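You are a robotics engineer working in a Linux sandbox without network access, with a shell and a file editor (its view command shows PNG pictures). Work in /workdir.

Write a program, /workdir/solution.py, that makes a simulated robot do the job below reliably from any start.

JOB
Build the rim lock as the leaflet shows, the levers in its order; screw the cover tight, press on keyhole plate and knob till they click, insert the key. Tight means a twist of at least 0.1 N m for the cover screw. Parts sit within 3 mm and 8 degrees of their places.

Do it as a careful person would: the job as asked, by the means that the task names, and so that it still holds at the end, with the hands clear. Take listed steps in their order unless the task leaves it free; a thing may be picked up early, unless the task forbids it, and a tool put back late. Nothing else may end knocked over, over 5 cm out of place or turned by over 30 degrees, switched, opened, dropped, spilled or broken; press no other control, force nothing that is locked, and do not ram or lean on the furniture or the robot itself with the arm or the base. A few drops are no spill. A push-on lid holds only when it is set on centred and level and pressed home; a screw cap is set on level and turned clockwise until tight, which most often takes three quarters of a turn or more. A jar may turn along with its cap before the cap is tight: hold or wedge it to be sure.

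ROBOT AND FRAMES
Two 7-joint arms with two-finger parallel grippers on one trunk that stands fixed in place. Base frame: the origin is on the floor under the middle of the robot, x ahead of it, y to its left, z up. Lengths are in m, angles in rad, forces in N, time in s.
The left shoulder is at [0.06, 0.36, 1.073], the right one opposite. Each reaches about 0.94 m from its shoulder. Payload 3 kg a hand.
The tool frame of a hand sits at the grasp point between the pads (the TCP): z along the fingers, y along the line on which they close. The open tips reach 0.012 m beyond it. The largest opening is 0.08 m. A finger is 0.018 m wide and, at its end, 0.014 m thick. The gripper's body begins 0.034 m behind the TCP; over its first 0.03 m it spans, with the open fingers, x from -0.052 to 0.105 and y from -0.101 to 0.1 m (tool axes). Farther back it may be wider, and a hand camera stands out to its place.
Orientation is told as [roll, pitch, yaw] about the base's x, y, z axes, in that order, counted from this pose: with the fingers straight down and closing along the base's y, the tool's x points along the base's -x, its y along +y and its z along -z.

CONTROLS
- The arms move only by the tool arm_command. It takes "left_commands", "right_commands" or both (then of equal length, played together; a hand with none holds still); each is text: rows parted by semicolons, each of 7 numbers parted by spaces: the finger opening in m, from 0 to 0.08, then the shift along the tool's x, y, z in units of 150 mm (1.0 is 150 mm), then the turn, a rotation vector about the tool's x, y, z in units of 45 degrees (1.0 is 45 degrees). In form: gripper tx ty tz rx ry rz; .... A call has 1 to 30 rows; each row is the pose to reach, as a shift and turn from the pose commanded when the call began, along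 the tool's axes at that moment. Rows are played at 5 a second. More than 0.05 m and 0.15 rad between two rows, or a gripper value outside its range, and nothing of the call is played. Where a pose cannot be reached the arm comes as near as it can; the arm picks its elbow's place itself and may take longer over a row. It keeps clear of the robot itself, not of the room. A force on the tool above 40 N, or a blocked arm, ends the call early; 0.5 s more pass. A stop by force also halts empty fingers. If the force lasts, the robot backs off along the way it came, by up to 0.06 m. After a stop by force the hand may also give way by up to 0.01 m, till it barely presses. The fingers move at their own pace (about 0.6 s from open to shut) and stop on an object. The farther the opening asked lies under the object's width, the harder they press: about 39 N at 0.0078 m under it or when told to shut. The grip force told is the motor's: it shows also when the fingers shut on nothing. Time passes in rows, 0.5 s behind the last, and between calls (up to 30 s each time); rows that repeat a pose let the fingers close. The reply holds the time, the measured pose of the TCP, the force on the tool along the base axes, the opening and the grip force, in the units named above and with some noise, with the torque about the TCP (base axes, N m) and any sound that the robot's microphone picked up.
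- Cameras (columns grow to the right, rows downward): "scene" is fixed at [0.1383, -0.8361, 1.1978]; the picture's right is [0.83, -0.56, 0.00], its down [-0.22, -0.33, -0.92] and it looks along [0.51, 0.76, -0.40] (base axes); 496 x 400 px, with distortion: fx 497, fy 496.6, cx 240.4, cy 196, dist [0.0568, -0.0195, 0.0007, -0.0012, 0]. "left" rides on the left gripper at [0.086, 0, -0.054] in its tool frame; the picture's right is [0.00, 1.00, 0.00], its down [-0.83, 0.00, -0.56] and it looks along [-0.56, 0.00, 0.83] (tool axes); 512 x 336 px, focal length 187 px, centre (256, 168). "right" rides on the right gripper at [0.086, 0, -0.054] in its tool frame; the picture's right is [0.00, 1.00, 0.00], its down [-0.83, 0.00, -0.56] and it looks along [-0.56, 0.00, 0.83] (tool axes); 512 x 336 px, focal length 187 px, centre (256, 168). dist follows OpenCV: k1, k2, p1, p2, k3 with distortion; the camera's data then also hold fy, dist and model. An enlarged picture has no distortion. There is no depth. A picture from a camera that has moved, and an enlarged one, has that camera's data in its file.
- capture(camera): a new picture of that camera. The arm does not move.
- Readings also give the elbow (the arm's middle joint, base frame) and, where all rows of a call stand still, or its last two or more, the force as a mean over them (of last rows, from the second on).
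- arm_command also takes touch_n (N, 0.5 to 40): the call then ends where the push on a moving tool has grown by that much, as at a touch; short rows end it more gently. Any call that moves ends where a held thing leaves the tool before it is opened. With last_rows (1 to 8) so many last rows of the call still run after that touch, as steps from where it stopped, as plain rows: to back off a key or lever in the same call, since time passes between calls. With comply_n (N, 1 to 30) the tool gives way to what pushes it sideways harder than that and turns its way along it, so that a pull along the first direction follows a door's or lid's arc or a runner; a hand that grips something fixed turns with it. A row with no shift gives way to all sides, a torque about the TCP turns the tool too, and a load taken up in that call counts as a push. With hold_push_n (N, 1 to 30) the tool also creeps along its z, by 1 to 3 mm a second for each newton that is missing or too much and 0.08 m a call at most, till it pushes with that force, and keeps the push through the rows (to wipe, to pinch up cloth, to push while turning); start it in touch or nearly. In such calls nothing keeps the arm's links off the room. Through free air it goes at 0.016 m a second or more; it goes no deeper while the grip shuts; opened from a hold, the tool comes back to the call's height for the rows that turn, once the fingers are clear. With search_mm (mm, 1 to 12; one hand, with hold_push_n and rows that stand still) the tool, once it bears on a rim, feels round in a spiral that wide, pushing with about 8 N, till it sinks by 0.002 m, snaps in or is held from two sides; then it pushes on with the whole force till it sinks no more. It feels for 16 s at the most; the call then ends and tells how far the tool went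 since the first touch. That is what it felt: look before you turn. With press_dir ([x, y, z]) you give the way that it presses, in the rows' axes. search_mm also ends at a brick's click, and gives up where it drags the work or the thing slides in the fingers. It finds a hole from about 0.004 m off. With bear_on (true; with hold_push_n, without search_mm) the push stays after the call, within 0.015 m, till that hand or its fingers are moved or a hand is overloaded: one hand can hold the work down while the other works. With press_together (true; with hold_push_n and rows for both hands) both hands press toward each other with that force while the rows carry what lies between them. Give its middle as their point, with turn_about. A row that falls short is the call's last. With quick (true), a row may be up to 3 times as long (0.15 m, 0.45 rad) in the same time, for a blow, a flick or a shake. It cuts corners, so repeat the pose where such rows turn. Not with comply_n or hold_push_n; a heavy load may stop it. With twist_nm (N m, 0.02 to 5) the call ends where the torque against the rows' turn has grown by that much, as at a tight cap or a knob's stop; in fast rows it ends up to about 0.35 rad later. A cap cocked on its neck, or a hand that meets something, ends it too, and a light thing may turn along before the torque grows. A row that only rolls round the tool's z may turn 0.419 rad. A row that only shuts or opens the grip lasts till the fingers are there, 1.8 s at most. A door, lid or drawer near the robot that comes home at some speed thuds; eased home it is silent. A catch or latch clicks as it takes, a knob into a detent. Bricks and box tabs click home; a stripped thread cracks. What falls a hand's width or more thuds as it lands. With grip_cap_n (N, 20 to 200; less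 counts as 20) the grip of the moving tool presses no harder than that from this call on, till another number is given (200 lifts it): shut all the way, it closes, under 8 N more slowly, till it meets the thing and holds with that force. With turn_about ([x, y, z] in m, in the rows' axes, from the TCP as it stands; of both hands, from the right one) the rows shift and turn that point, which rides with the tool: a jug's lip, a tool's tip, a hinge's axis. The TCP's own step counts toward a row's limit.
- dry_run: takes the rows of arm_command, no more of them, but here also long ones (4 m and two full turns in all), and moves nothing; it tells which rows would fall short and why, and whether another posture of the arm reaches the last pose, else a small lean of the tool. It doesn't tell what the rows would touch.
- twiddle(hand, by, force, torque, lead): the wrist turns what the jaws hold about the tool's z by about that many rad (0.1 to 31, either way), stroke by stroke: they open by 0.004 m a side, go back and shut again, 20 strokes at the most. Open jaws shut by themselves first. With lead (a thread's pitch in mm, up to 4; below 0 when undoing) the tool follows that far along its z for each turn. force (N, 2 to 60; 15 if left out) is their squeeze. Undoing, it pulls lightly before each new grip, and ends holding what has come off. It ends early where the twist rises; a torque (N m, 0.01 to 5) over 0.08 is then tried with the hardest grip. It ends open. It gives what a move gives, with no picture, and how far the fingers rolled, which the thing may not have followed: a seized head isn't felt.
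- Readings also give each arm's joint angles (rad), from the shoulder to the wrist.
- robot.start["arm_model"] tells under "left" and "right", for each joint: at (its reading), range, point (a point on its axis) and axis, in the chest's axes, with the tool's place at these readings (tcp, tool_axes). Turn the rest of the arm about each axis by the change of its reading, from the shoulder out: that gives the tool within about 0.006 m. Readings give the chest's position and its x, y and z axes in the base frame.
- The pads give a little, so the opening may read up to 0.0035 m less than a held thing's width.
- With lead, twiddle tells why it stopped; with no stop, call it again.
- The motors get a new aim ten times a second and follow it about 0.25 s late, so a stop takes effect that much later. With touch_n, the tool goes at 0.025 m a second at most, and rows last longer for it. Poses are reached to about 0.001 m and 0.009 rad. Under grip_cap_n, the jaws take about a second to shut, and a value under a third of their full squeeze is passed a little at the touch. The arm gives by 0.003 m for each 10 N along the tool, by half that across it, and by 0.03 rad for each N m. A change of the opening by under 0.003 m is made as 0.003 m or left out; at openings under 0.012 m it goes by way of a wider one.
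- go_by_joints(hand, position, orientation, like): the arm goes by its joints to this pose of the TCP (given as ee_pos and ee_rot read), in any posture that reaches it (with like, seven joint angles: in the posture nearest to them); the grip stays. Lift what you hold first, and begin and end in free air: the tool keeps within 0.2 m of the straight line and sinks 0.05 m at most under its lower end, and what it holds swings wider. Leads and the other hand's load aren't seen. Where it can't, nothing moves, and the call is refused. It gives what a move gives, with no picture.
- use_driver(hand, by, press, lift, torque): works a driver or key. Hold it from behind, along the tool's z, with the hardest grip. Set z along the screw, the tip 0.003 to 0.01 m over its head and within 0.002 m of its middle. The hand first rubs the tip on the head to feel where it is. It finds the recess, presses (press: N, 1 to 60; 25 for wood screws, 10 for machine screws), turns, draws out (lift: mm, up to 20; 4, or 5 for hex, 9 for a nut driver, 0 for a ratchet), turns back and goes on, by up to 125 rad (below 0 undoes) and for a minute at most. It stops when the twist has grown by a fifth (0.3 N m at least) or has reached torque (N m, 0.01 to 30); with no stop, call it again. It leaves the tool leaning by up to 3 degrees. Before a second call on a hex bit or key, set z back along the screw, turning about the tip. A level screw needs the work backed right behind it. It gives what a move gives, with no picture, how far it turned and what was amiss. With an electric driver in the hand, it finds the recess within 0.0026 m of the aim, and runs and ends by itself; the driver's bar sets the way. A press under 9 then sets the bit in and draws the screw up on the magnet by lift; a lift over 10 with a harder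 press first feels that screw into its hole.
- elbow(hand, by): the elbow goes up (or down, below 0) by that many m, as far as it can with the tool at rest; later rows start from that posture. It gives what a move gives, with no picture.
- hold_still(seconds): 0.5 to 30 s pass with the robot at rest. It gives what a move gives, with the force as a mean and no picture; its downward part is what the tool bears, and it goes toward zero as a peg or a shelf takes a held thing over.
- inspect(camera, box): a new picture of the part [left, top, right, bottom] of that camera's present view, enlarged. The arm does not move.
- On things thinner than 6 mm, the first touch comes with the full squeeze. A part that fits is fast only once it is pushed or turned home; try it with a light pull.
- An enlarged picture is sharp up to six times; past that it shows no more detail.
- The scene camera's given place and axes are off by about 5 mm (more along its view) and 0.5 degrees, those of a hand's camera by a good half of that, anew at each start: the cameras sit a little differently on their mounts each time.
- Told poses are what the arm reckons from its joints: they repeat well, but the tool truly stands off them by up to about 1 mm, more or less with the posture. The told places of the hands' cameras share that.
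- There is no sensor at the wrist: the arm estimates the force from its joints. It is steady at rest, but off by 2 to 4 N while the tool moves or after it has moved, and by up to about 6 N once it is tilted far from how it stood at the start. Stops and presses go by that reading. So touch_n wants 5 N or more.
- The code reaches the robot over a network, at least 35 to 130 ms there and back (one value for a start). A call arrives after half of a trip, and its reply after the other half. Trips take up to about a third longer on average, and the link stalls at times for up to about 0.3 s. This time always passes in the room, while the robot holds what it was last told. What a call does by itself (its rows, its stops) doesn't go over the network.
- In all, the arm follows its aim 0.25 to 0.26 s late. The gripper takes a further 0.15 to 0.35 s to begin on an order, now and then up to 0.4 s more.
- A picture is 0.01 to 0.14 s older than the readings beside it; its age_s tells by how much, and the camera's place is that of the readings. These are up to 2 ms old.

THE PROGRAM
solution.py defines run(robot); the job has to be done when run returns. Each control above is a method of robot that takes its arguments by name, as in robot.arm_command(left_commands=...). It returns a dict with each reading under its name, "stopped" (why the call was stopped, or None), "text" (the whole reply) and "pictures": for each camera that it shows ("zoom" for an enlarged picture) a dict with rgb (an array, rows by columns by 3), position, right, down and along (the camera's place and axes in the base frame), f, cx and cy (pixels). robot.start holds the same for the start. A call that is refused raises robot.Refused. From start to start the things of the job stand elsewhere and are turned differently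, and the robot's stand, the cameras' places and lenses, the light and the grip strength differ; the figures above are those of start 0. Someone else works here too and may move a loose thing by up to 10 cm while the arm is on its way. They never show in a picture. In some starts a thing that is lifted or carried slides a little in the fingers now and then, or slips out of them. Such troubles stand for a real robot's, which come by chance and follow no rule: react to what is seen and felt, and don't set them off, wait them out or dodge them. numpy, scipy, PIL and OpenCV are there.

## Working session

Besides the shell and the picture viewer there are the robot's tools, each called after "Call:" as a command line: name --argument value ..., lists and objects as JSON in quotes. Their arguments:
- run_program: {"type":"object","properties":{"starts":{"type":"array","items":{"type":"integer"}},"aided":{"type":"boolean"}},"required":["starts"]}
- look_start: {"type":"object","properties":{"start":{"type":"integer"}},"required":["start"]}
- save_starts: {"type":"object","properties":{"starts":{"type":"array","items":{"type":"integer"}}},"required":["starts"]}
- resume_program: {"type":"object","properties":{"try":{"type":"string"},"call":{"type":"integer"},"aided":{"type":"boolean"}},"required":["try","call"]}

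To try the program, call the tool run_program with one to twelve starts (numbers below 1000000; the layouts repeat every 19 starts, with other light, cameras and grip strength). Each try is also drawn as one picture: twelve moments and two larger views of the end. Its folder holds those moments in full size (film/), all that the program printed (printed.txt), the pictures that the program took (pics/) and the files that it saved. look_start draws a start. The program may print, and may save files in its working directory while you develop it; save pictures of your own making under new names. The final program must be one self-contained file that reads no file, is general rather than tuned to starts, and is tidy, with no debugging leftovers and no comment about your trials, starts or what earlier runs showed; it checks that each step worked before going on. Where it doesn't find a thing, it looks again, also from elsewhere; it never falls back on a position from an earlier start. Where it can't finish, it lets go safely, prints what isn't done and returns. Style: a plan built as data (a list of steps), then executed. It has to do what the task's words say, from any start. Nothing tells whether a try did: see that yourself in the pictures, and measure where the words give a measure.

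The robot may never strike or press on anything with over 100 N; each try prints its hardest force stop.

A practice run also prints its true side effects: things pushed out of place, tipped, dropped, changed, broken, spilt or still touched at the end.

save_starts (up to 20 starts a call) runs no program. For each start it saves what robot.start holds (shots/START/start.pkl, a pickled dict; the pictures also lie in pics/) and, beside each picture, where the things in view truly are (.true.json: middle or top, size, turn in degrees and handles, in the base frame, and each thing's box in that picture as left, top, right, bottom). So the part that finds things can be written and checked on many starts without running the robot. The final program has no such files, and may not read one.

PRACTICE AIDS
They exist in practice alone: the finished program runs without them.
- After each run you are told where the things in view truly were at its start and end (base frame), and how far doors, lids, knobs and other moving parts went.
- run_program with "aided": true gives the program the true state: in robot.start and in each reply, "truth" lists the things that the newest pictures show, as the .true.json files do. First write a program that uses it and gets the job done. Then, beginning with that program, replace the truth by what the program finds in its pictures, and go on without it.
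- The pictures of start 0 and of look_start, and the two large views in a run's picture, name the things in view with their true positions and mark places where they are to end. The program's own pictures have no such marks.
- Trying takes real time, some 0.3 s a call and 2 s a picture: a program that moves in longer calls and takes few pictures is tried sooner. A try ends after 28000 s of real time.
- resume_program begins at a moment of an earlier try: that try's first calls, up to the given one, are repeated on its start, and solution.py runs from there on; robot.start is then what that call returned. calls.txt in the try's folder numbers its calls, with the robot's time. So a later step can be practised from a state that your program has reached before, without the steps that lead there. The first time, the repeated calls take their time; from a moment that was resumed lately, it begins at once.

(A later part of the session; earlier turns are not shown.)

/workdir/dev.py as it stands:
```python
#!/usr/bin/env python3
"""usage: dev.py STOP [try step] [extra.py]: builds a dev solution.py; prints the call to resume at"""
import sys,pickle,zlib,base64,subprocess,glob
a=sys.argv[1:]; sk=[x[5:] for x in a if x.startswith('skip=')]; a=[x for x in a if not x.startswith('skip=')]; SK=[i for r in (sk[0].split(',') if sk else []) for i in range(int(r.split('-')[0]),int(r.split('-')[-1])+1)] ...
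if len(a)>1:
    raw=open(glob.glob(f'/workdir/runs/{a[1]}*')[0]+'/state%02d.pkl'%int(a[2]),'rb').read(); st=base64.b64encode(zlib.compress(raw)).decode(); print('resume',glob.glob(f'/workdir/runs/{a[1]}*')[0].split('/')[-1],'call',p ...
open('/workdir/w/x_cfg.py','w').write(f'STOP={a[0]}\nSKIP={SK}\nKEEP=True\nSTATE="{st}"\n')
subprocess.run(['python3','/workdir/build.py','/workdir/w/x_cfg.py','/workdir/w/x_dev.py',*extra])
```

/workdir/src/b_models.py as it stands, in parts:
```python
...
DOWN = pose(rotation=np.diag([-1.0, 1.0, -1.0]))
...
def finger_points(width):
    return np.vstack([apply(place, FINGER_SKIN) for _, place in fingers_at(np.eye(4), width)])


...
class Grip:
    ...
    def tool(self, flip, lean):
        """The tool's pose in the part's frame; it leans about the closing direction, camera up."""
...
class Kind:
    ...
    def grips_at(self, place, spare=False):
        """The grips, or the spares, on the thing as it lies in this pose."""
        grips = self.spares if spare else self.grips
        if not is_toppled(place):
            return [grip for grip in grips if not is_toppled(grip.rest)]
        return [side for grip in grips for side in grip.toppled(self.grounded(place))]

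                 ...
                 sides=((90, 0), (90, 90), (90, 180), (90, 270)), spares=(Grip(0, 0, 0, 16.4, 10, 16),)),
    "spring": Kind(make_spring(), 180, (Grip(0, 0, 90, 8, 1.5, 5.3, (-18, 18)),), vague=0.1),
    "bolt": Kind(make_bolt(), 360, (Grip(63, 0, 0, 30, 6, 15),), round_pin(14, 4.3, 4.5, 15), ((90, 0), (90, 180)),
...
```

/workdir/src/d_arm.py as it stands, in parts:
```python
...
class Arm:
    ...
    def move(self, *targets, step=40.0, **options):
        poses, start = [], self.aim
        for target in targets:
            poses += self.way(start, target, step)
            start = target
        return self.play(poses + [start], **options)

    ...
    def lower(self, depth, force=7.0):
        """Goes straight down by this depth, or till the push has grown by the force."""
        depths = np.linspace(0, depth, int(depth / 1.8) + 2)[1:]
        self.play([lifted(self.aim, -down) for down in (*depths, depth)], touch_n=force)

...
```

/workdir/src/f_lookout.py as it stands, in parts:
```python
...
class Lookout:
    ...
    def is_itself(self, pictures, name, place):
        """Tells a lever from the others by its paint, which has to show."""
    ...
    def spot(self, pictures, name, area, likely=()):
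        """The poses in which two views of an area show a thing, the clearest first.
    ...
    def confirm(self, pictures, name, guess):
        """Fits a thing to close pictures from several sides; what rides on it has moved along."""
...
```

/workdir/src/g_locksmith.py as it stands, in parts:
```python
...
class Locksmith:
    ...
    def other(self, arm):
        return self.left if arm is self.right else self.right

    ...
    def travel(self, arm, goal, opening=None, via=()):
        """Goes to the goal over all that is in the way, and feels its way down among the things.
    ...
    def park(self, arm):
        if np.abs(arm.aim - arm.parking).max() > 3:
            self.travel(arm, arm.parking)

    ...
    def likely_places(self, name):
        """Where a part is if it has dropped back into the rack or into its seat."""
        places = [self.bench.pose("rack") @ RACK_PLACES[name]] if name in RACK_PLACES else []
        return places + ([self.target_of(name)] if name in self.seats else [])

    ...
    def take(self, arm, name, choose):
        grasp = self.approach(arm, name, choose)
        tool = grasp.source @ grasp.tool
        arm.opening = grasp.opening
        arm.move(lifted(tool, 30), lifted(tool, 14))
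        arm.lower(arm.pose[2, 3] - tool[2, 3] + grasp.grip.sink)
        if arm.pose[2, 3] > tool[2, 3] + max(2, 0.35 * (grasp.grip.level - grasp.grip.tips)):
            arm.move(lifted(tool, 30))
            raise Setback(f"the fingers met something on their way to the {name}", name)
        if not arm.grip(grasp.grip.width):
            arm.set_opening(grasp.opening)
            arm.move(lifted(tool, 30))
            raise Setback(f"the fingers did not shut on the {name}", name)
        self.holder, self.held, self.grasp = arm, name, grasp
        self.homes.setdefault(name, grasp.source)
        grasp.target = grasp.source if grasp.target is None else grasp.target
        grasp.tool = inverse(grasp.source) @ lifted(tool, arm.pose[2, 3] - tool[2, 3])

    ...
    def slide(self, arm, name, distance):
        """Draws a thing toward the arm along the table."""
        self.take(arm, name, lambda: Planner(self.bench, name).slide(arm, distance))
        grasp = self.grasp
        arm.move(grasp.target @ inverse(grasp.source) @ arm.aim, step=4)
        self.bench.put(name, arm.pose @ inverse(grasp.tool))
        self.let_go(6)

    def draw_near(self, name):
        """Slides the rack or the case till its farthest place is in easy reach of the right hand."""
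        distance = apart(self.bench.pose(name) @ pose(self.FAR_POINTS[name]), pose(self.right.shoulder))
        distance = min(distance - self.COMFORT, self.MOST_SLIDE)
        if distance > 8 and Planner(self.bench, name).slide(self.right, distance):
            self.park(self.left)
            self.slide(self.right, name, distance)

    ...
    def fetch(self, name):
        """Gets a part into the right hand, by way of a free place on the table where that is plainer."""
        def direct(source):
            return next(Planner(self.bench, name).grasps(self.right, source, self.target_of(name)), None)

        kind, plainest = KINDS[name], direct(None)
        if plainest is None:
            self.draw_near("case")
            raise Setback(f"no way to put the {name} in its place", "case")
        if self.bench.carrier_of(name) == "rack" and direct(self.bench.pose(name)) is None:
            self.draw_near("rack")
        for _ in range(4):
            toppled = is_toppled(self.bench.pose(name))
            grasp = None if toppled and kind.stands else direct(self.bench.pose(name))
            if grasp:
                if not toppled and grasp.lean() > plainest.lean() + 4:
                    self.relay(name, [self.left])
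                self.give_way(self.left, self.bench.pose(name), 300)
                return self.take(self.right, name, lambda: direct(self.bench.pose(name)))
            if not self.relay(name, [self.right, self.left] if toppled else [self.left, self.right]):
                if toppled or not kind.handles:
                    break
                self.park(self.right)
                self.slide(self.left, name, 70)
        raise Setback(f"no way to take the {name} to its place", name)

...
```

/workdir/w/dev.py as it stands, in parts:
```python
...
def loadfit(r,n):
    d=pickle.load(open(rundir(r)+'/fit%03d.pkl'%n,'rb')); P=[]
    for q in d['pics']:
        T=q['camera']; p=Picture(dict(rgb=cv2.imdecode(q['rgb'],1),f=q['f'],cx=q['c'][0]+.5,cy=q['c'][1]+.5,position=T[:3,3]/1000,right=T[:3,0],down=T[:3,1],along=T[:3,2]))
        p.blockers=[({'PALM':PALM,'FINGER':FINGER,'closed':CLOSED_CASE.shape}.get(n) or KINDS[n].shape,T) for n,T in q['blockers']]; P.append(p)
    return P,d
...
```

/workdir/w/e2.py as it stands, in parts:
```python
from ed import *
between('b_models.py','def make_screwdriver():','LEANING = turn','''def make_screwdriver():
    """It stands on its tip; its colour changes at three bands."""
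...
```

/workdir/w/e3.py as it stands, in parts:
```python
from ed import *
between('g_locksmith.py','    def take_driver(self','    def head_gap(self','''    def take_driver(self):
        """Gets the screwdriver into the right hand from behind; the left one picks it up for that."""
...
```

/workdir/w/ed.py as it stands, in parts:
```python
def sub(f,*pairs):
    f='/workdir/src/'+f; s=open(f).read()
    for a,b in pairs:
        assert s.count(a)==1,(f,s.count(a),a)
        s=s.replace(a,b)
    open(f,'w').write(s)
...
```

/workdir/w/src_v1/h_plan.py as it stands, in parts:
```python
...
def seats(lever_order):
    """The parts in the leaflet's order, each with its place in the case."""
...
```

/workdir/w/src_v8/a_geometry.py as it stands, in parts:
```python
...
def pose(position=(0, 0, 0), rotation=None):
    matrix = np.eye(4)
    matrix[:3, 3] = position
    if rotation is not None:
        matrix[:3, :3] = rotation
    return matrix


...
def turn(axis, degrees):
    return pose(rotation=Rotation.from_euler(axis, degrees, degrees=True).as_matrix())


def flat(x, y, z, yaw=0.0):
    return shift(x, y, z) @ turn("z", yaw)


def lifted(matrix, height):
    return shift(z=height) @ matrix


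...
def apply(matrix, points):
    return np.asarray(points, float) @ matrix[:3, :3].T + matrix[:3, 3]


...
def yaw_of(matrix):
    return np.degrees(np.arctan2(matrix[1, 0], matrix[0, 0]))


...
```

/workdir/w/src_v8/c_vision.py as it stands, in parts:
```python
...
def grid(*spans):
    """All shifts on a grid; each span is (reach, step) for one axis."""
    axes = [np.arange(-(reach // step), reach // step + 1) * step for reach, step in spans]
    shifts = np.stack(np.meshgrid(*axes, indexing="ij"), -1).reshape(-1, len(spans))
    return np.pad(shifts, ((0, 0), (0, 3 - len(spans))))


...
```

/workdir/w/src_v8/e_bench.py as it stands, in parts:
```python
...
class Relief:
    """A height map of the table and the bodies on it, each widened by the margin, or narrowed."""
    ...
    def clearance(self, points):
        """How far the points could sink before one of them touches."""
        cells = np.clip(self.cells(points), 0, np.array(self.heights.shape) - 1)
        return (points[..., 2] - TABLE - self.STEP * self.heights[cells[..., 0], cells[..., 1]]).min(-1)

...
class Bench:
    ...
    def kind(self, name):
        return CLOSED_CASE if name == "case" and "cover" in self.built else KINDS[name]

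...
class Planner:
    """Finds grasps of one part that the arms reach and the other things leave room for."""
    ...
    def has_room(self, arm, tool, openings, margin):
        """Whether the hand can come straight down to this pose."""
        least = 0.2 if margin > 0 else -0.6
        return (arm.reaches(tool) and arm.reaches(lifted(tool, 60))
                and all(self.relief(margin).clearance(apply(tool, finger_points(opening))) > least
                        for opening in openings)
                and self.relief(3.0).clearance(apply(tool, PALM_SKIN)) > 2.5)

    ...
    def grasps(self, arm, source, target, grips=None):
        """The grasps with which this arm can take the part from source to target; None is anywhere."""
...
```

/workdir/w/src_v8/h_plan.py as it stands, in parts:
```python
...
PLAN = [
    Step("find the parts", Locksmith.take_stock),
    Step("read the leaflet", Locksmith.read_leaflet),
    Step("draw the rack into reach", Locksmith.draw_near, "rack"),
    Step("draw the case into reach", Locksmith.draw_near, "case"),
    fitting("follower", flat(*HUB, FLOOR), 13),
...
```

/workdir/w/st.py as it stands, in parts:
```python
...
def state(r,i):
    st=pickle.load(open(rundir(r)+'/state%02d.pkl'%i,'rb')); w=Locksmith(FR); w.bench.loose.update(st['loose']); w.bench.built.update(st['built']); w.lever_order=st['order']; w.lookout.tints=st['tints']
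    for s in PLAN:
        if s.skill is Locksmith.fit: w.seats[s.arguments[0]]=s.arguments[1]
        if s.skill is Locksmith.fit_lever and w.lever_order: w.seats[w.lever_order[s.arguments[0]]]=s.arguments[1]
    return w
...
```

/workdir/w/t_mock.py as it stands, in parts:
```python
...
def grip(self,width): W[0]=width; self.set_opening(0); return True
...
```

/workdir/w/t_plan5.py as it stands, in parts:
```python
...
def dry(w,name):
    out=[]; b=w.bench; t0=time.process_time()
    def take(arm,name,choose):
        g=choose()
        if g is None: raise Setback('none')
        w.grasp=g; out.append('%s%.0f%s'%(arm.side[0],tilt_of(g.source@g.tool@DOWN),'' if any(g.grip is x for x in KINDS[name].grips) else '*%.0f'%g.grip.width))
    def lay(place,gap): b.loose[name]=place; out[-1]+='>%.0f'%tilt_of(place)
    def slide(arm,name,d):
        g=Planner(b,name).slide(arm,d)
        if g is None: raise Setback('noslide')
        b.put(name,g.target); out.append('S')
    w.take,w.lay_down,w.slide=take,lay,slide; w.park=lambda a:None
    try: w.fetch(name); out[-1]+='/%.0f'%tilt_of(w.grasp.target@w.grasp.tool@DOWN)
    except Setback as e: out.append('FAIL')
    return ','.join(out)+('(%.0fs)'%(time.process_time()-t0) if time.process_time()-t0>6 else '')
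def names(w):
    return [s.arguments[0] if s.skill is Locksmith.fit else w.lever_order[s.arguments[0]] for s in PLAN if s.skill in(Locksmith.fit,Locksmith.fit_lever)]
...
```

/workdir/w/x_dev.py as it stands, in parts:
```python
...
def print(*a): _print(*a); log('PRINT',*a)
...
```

```bash
cd /workdir/w; cat > e1.py <<'E'
from ed import *
sub('b_models.py',('(-18, 18)),), vague=0.1)','(-18, 18, 24)),), vague=0.1)'))
sub('g_locksmith.py',('''        arm.move(lifted(tool, 30), lifted(tool, 14))
        arm.lower(arm.pose[2, 3] - tool[2, 3] + grasp.grip.sink)''','''        if arm.move(lifted(tool, 30), lifted(tool, 14)):
            arm.lower(arm.pose[2, 3] - tool[2, 3] + grasp.grip.sink)'''))
E
python3 e1.py; cat t_mock.py | head -60; python3 t_mock.py 2>&1 | tail -5; cat t_spot.py | head -30
```

```text
from st import *
class R:
    start=FR.start; Refused=RuntimeError
    def __init__(s): s.w=None
w=state('037_start29',18); w.homes={}
calls=[]
def play(self,poses,**o): self.aim=self.pose=poses[-1]; self.width=self.opening if self.opening else W[0]; calls.append((self.side,len(poses),self.aim[:3,3].round(),self.opening)); return True
Arm.play=play; W=[11.]
Arm.look=lambda self,*a,**k:None
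def grip(self,width): W[0]=width; self.set_opening(0); return True
Arm.grip=grip
Arm.order=lambda self,c,**k:(calls.append(k),'the twist has grown')[1]
w.robot=type('X',(),dict(use_driver=None,Refused=RuntimeError,hold_still=staticmethod(lambda **k:FR.start)))
for a in(w.left,w.right): a.robot=w.robot; a.read=lambda r:None; a.aim=a.pose=a.parking
L=w.lookout; L.check=lambda *a:None; L.view_lock=lambda *a:[]
L.in_lock=lambda v,n,g,*a:Fit(lifted(g,-3.3),.8,100); L.driver_in_hand=lambda v,t,g,s:Fit(t@inverse(g.tool),.8,100)
for i in range(18,23):
    calls.clear(); print(PLAN[i].label,w.attempt(PLAN[i]),len(calls)); 
    if i>=20: print(*calls,sep='\n')
print(w.bench.pose('screwdriver')[:3,3])
('left', 1, array([ 679., -108.,  756.]), 33.0)
('left', 5, array([ 679., -108.,  786.]), 33.0)
('left', 7, array([ 679., -108.,  827.]), 33.0)
('left', 1, array([ 679., -108.,  827.]), 50.0)
[679.52   7.85 746.14]
from st import *
import f_lookout
w=state('037_start27',4)
of=w.lookout.fit_among
def fa(*a):
    f=of(*a)
    if f.share>.4: print('   ',len(a[2]),f.pose[:3,3],round(yaw_of(f.pose)),round(tilt_of(f.pose),1),round(f.share,2),f.count,w.bench.ground_of('cover').settled(a[1],f.pose) is not None)
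    return f
w.lookout.fit_among=fa
for n in (7,57):
    P,d=loadfit('037_start27',n); t=time.time()
    pl=w.lookout.spot(P,'cover',(600,930,-320,0))
    if pl:
        g=next(Planner(w.bench,'cover').grasps(w.right,pl[0],w.target_of('cover')),None); print(g and g.lean())
```

```bash
cd /workdir/w; cat > t1.py <<'E'
from st import *
w=state('038_start48',9); P,d=loadfit('038_start48',109)
pl=w.lookout.spot(P,'case',(600,950,-260,100)); print([(p[:3,3],round(yaw_of(p))) for p in pl])
P,d=loadfit('038_start48',106); f=w.lookout.confirm(P,'case',pl[0]); print(f.pose[:3,3],f.share,f.count)
w=state('038_start57',11); w.seats['yellow lever']=PLAN[11].arguments[1]
P,d=loadfit('038_start57',165); pl=w.lookout.spot(P,'yellow lever',(600,900,100,400),w.likely_places('yellow lever')); print([(p[:3,3],round(yaw_of(p))) for p in pl])
w=state('038_start49',10); P,d=loadfit('038_start49',149); f=w.lookout.confirm(P,'red lever',d['pose']); print(f.pose[:3,3],f.share,w.lookout.is_itself(P,'red lever',f.pose))
from t_plan5 import dry
w.bench.loose['red lever']=f.pose; print(dry(w,'red lever'))
E
python3 t1.py
```

```text
[(array([785.87, -83.46, 743.47]), -89)]
[785.89 -83.48 743.31] 0.5514165792235047 1051
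[(array([760.1 , 265.73, 756.07]), -105)]
[701.95 -48.54 747.99] 0.5911680911680912 True
FAIL
```

```bash
cd /workdir/w; cat > e1.py <<'E'
from ed import *
open('../src/e_bench.py','a').write('''
    def drag(self, arm):
        """For a hemmed-in part: a pose of the shut fingers on top of it, and the shift that frees it best."""
        source, shape, relief = self.bench.pose(self.name), self.kind.shape, self.relief(0.0)
        points, top = apply(source, shape.points), Relief([(shape, source)], 0.0)
        spots = apply(source, shape.middle + np.array(sorted(grid((12, 6), (6, 3)), key=np.linalg.norm)))
        tools = [flat(*spot, yaw_of(source) + yaw) @ DOWN for spot in spots for yaw in range(0, 360, 45)]
        tools = [lifted(tool, -top.clearance(apply(tool, finger_points(0)))) for tool in tools]
        grips, least = self.kind.grips_at(source) + self.kind.grips_at(source, True), relief.clearance(points) - 1
        best, most = None, 0
        for length, angle in product(range(6, 37, 6), range(0, 360, 15)):
            way = np.outer((0, 0.25, 0.5, 0.75, 1), apply(turn("z", yaw_of(source) + angle), (length, 0, 0)))
            if (relief.clearance(points + way[:, None]) > min(least, -1)).all():
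                room = len(list(islice(self.grasps(arm, pose(way[-1]) @ source, None, grips), 60)))
                tool = next((tool for tool in tools if room > most and all(
                    self.has_room(arm, pose(move) @ tool, [0], self.ROOMY) for move in way)), None)
                if tool is not None:
                    best, most = (tool, way[-1]), room
                if most == 60:
                    break
        return best
''')
sub('g_locksmith.py',
('''    def draw_near(self, name):''','''    def drag(self, name):
        """Frees a hemmed-in part by pressing on it with the shut fingers and drawing it along."""
        arm = self.left if self.bench.pose(name)[1, 3] > 60 else self.right
        found = Planner(self.bench, name).drag(arm)
        if found:
            tool, move = found
            self.park(self.other(arm))
            self.travel(arm, lifted(tool, 10), 0)
            arm.lower(14)
            arm.move(pose(move) @ arm.aim, step=2, hold_push_n=6)
            arm.aim = arm.pose
            arm.move(lifted(arm.aim, 30), step=8)
            self.bench.loose[name] = pose(move) @ self.bench.pose(name)

    def draw_near(self, name):'''),
('''                if toppled or not kind.handles:
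                    break
                self.park(self.right)
''','''                if toppled or not kind.handles or not Planner(self.bench, name).slide(self.left, 70):
                    self.drag(name)
                    break
                self.park(self.right)
'''))
sub('../w/t_plan5.py',("    w.take,w.lay_down,w.slide=take,lay,slide;","""    def drag(name):
        f=Planner(b,name).drag(w.right)
        if f: b.loose[name]=pose(f[1])@b.pose(name); out.append('D%.0f'%np.linalg.norm(f[1])); w.drag=lambda n:None; out.append(dry2(w,name))
    w.drag=drag
    w.take,w.lay_down,w.slide=take,lay,slide;"""),("def names(w):","""def dry2(w,name):
    try: w.fetch(name); return 'OKAFTER'
    except Setback: return 'NO'
def names(w):"""))
E
python3 e1.py; python3 t1.py | tail -1; time OMP_NUM_THREADS=1 python3 t_fall.py 80 lever | grep "FAIL\| of "; OMP_NUM_THREADS=1 python3 t_fall.py 20 follower latch bolt| grep "FAIL\| of "
```

```text
D18,l9*70>0,r0,OKAFTER,FAIL(12s)
blue lever [-33. -31.  11.] 27 D12,l27*70>0,r0,OKAFTER,FAIL(9s)
yellow lever [-12. -33.  14.] 25 D18,l20*70>0,r0,OKAFTER,FAIL(15s)
white lever [-32. -31.  12.] 35 D12,l35*70>0,r0,OKAFTER,FAIL(8s)
white lever [-17. -39.  10.] 26 FAIL
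yellow lever [-22. -34.   9.] 15 FAIL
red lever [ 12. -25.  14.] 50 D18,l38*70>0,r0,OKAFTER,FAIL(10s)
blue lever [-35.  -7.  17.] 40 FAIL
blue lever [  2. -27.  22.] 30 D12,r18*70>0,r3,OKAFTER,FAIL(17s)
yellow lever [ 7.  1. 10.] 21 FAIL
red lever [-41. -26.   7.] 5 FAIL
10 of 80
follower [-62.   5.  13.] 0 D12,l0*18>0,r6,OKAFTER,FAIL(11s)
follower [-55. -17.  11.] 90 D12,NO,FAIL(154s)
follower [-114.  -78.   13.] 47 FAIL(7s)
follower [-64. -18.  13.] 0 D18,l12*18>0,r12,OKAFTER,FAIL(7s)
follower [-66.  16.  13.] 0 D12,l0*18>0,r0,OKAFTER,FAIL
follower [-88. -44.  10.] 0 D6,l0*29>0,r6,OKAFTER,FAIL
latch [11. 24. 18.] 32 FAIL
bolt [-18. -28.  24.] 10 FAIL
8 of 60
real	0m54.334s
user	1m40.225s
sys	0m5.533s
```

```bash
cd /workdir; ls; wc -l src/*.py; ls w | head -100; ls runs | tail -5
```

```text
build.py
dev.py
log.txt
pics
runs
shots
solution.py
src
start0
w
   269 src/a_geometry.py
   369 src/b_models.py
   236 src/c_vision.py
   266 src/d_arm.py
   272 src/e_bench.py
   270 src/f_lookout.py
   696 src/g_locksmith.py
    58 src/h_plan.py
  2436 total
big.py
case.pkl
dev.py
e1.py
e2.py
e3.py
ed.py
ev.sh
explore_007.py
fing.pkl
fits.py
geo_old.py
leafposes.pkl
lg.sh
lib0.py
m_case.py
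m_case0.py
m_fing.py
m_left.png
m_left.py
m_right.png
m_right.py
m_scene.png
mod.py
montage.py
ortho.py
refit.py
reg.py
src_v1
src_v2
src_v3
src_v4
src_v5
src_v6
src_v7
src_v8
st.py
t1.py
t_46.py
t_46b.py
t_cz.py
t_fall.py
t_find.py
t_fit.py
t_gap.py
t_helix.py
t_ho.py
t_knob.py
t_leaf.py
t_leafpose.py
t_mock.py
t_palm.py
t_plan.py
t_plan4.py
t_plan5.py
t_prof.py
t_scr.py
t_scr2.py
t_sd.py
t_sd2.py
t_sd3.py
t_sdf.py
t_sdm.py
t_sdr.py
t_sdv.py
t_spot.py
t_spr.py
t_spring.py
t_spring2.py
t_spring3.py
t_spring4.py
t_stat.py
t_sweep.py
t_tint.py
t_top4.py
t_top5.py
tune.py
v.png
v1.png
v2.png
x_cfg.py
x_dev.py
x_fine.py
x_late.py
x_look.py
x_palm.py
x_screw.py
x_slip.py
x_survey.py
x_t1.py
x_twist.py
038_start55
038_start56
038_start57
038_start58
038_start59
```

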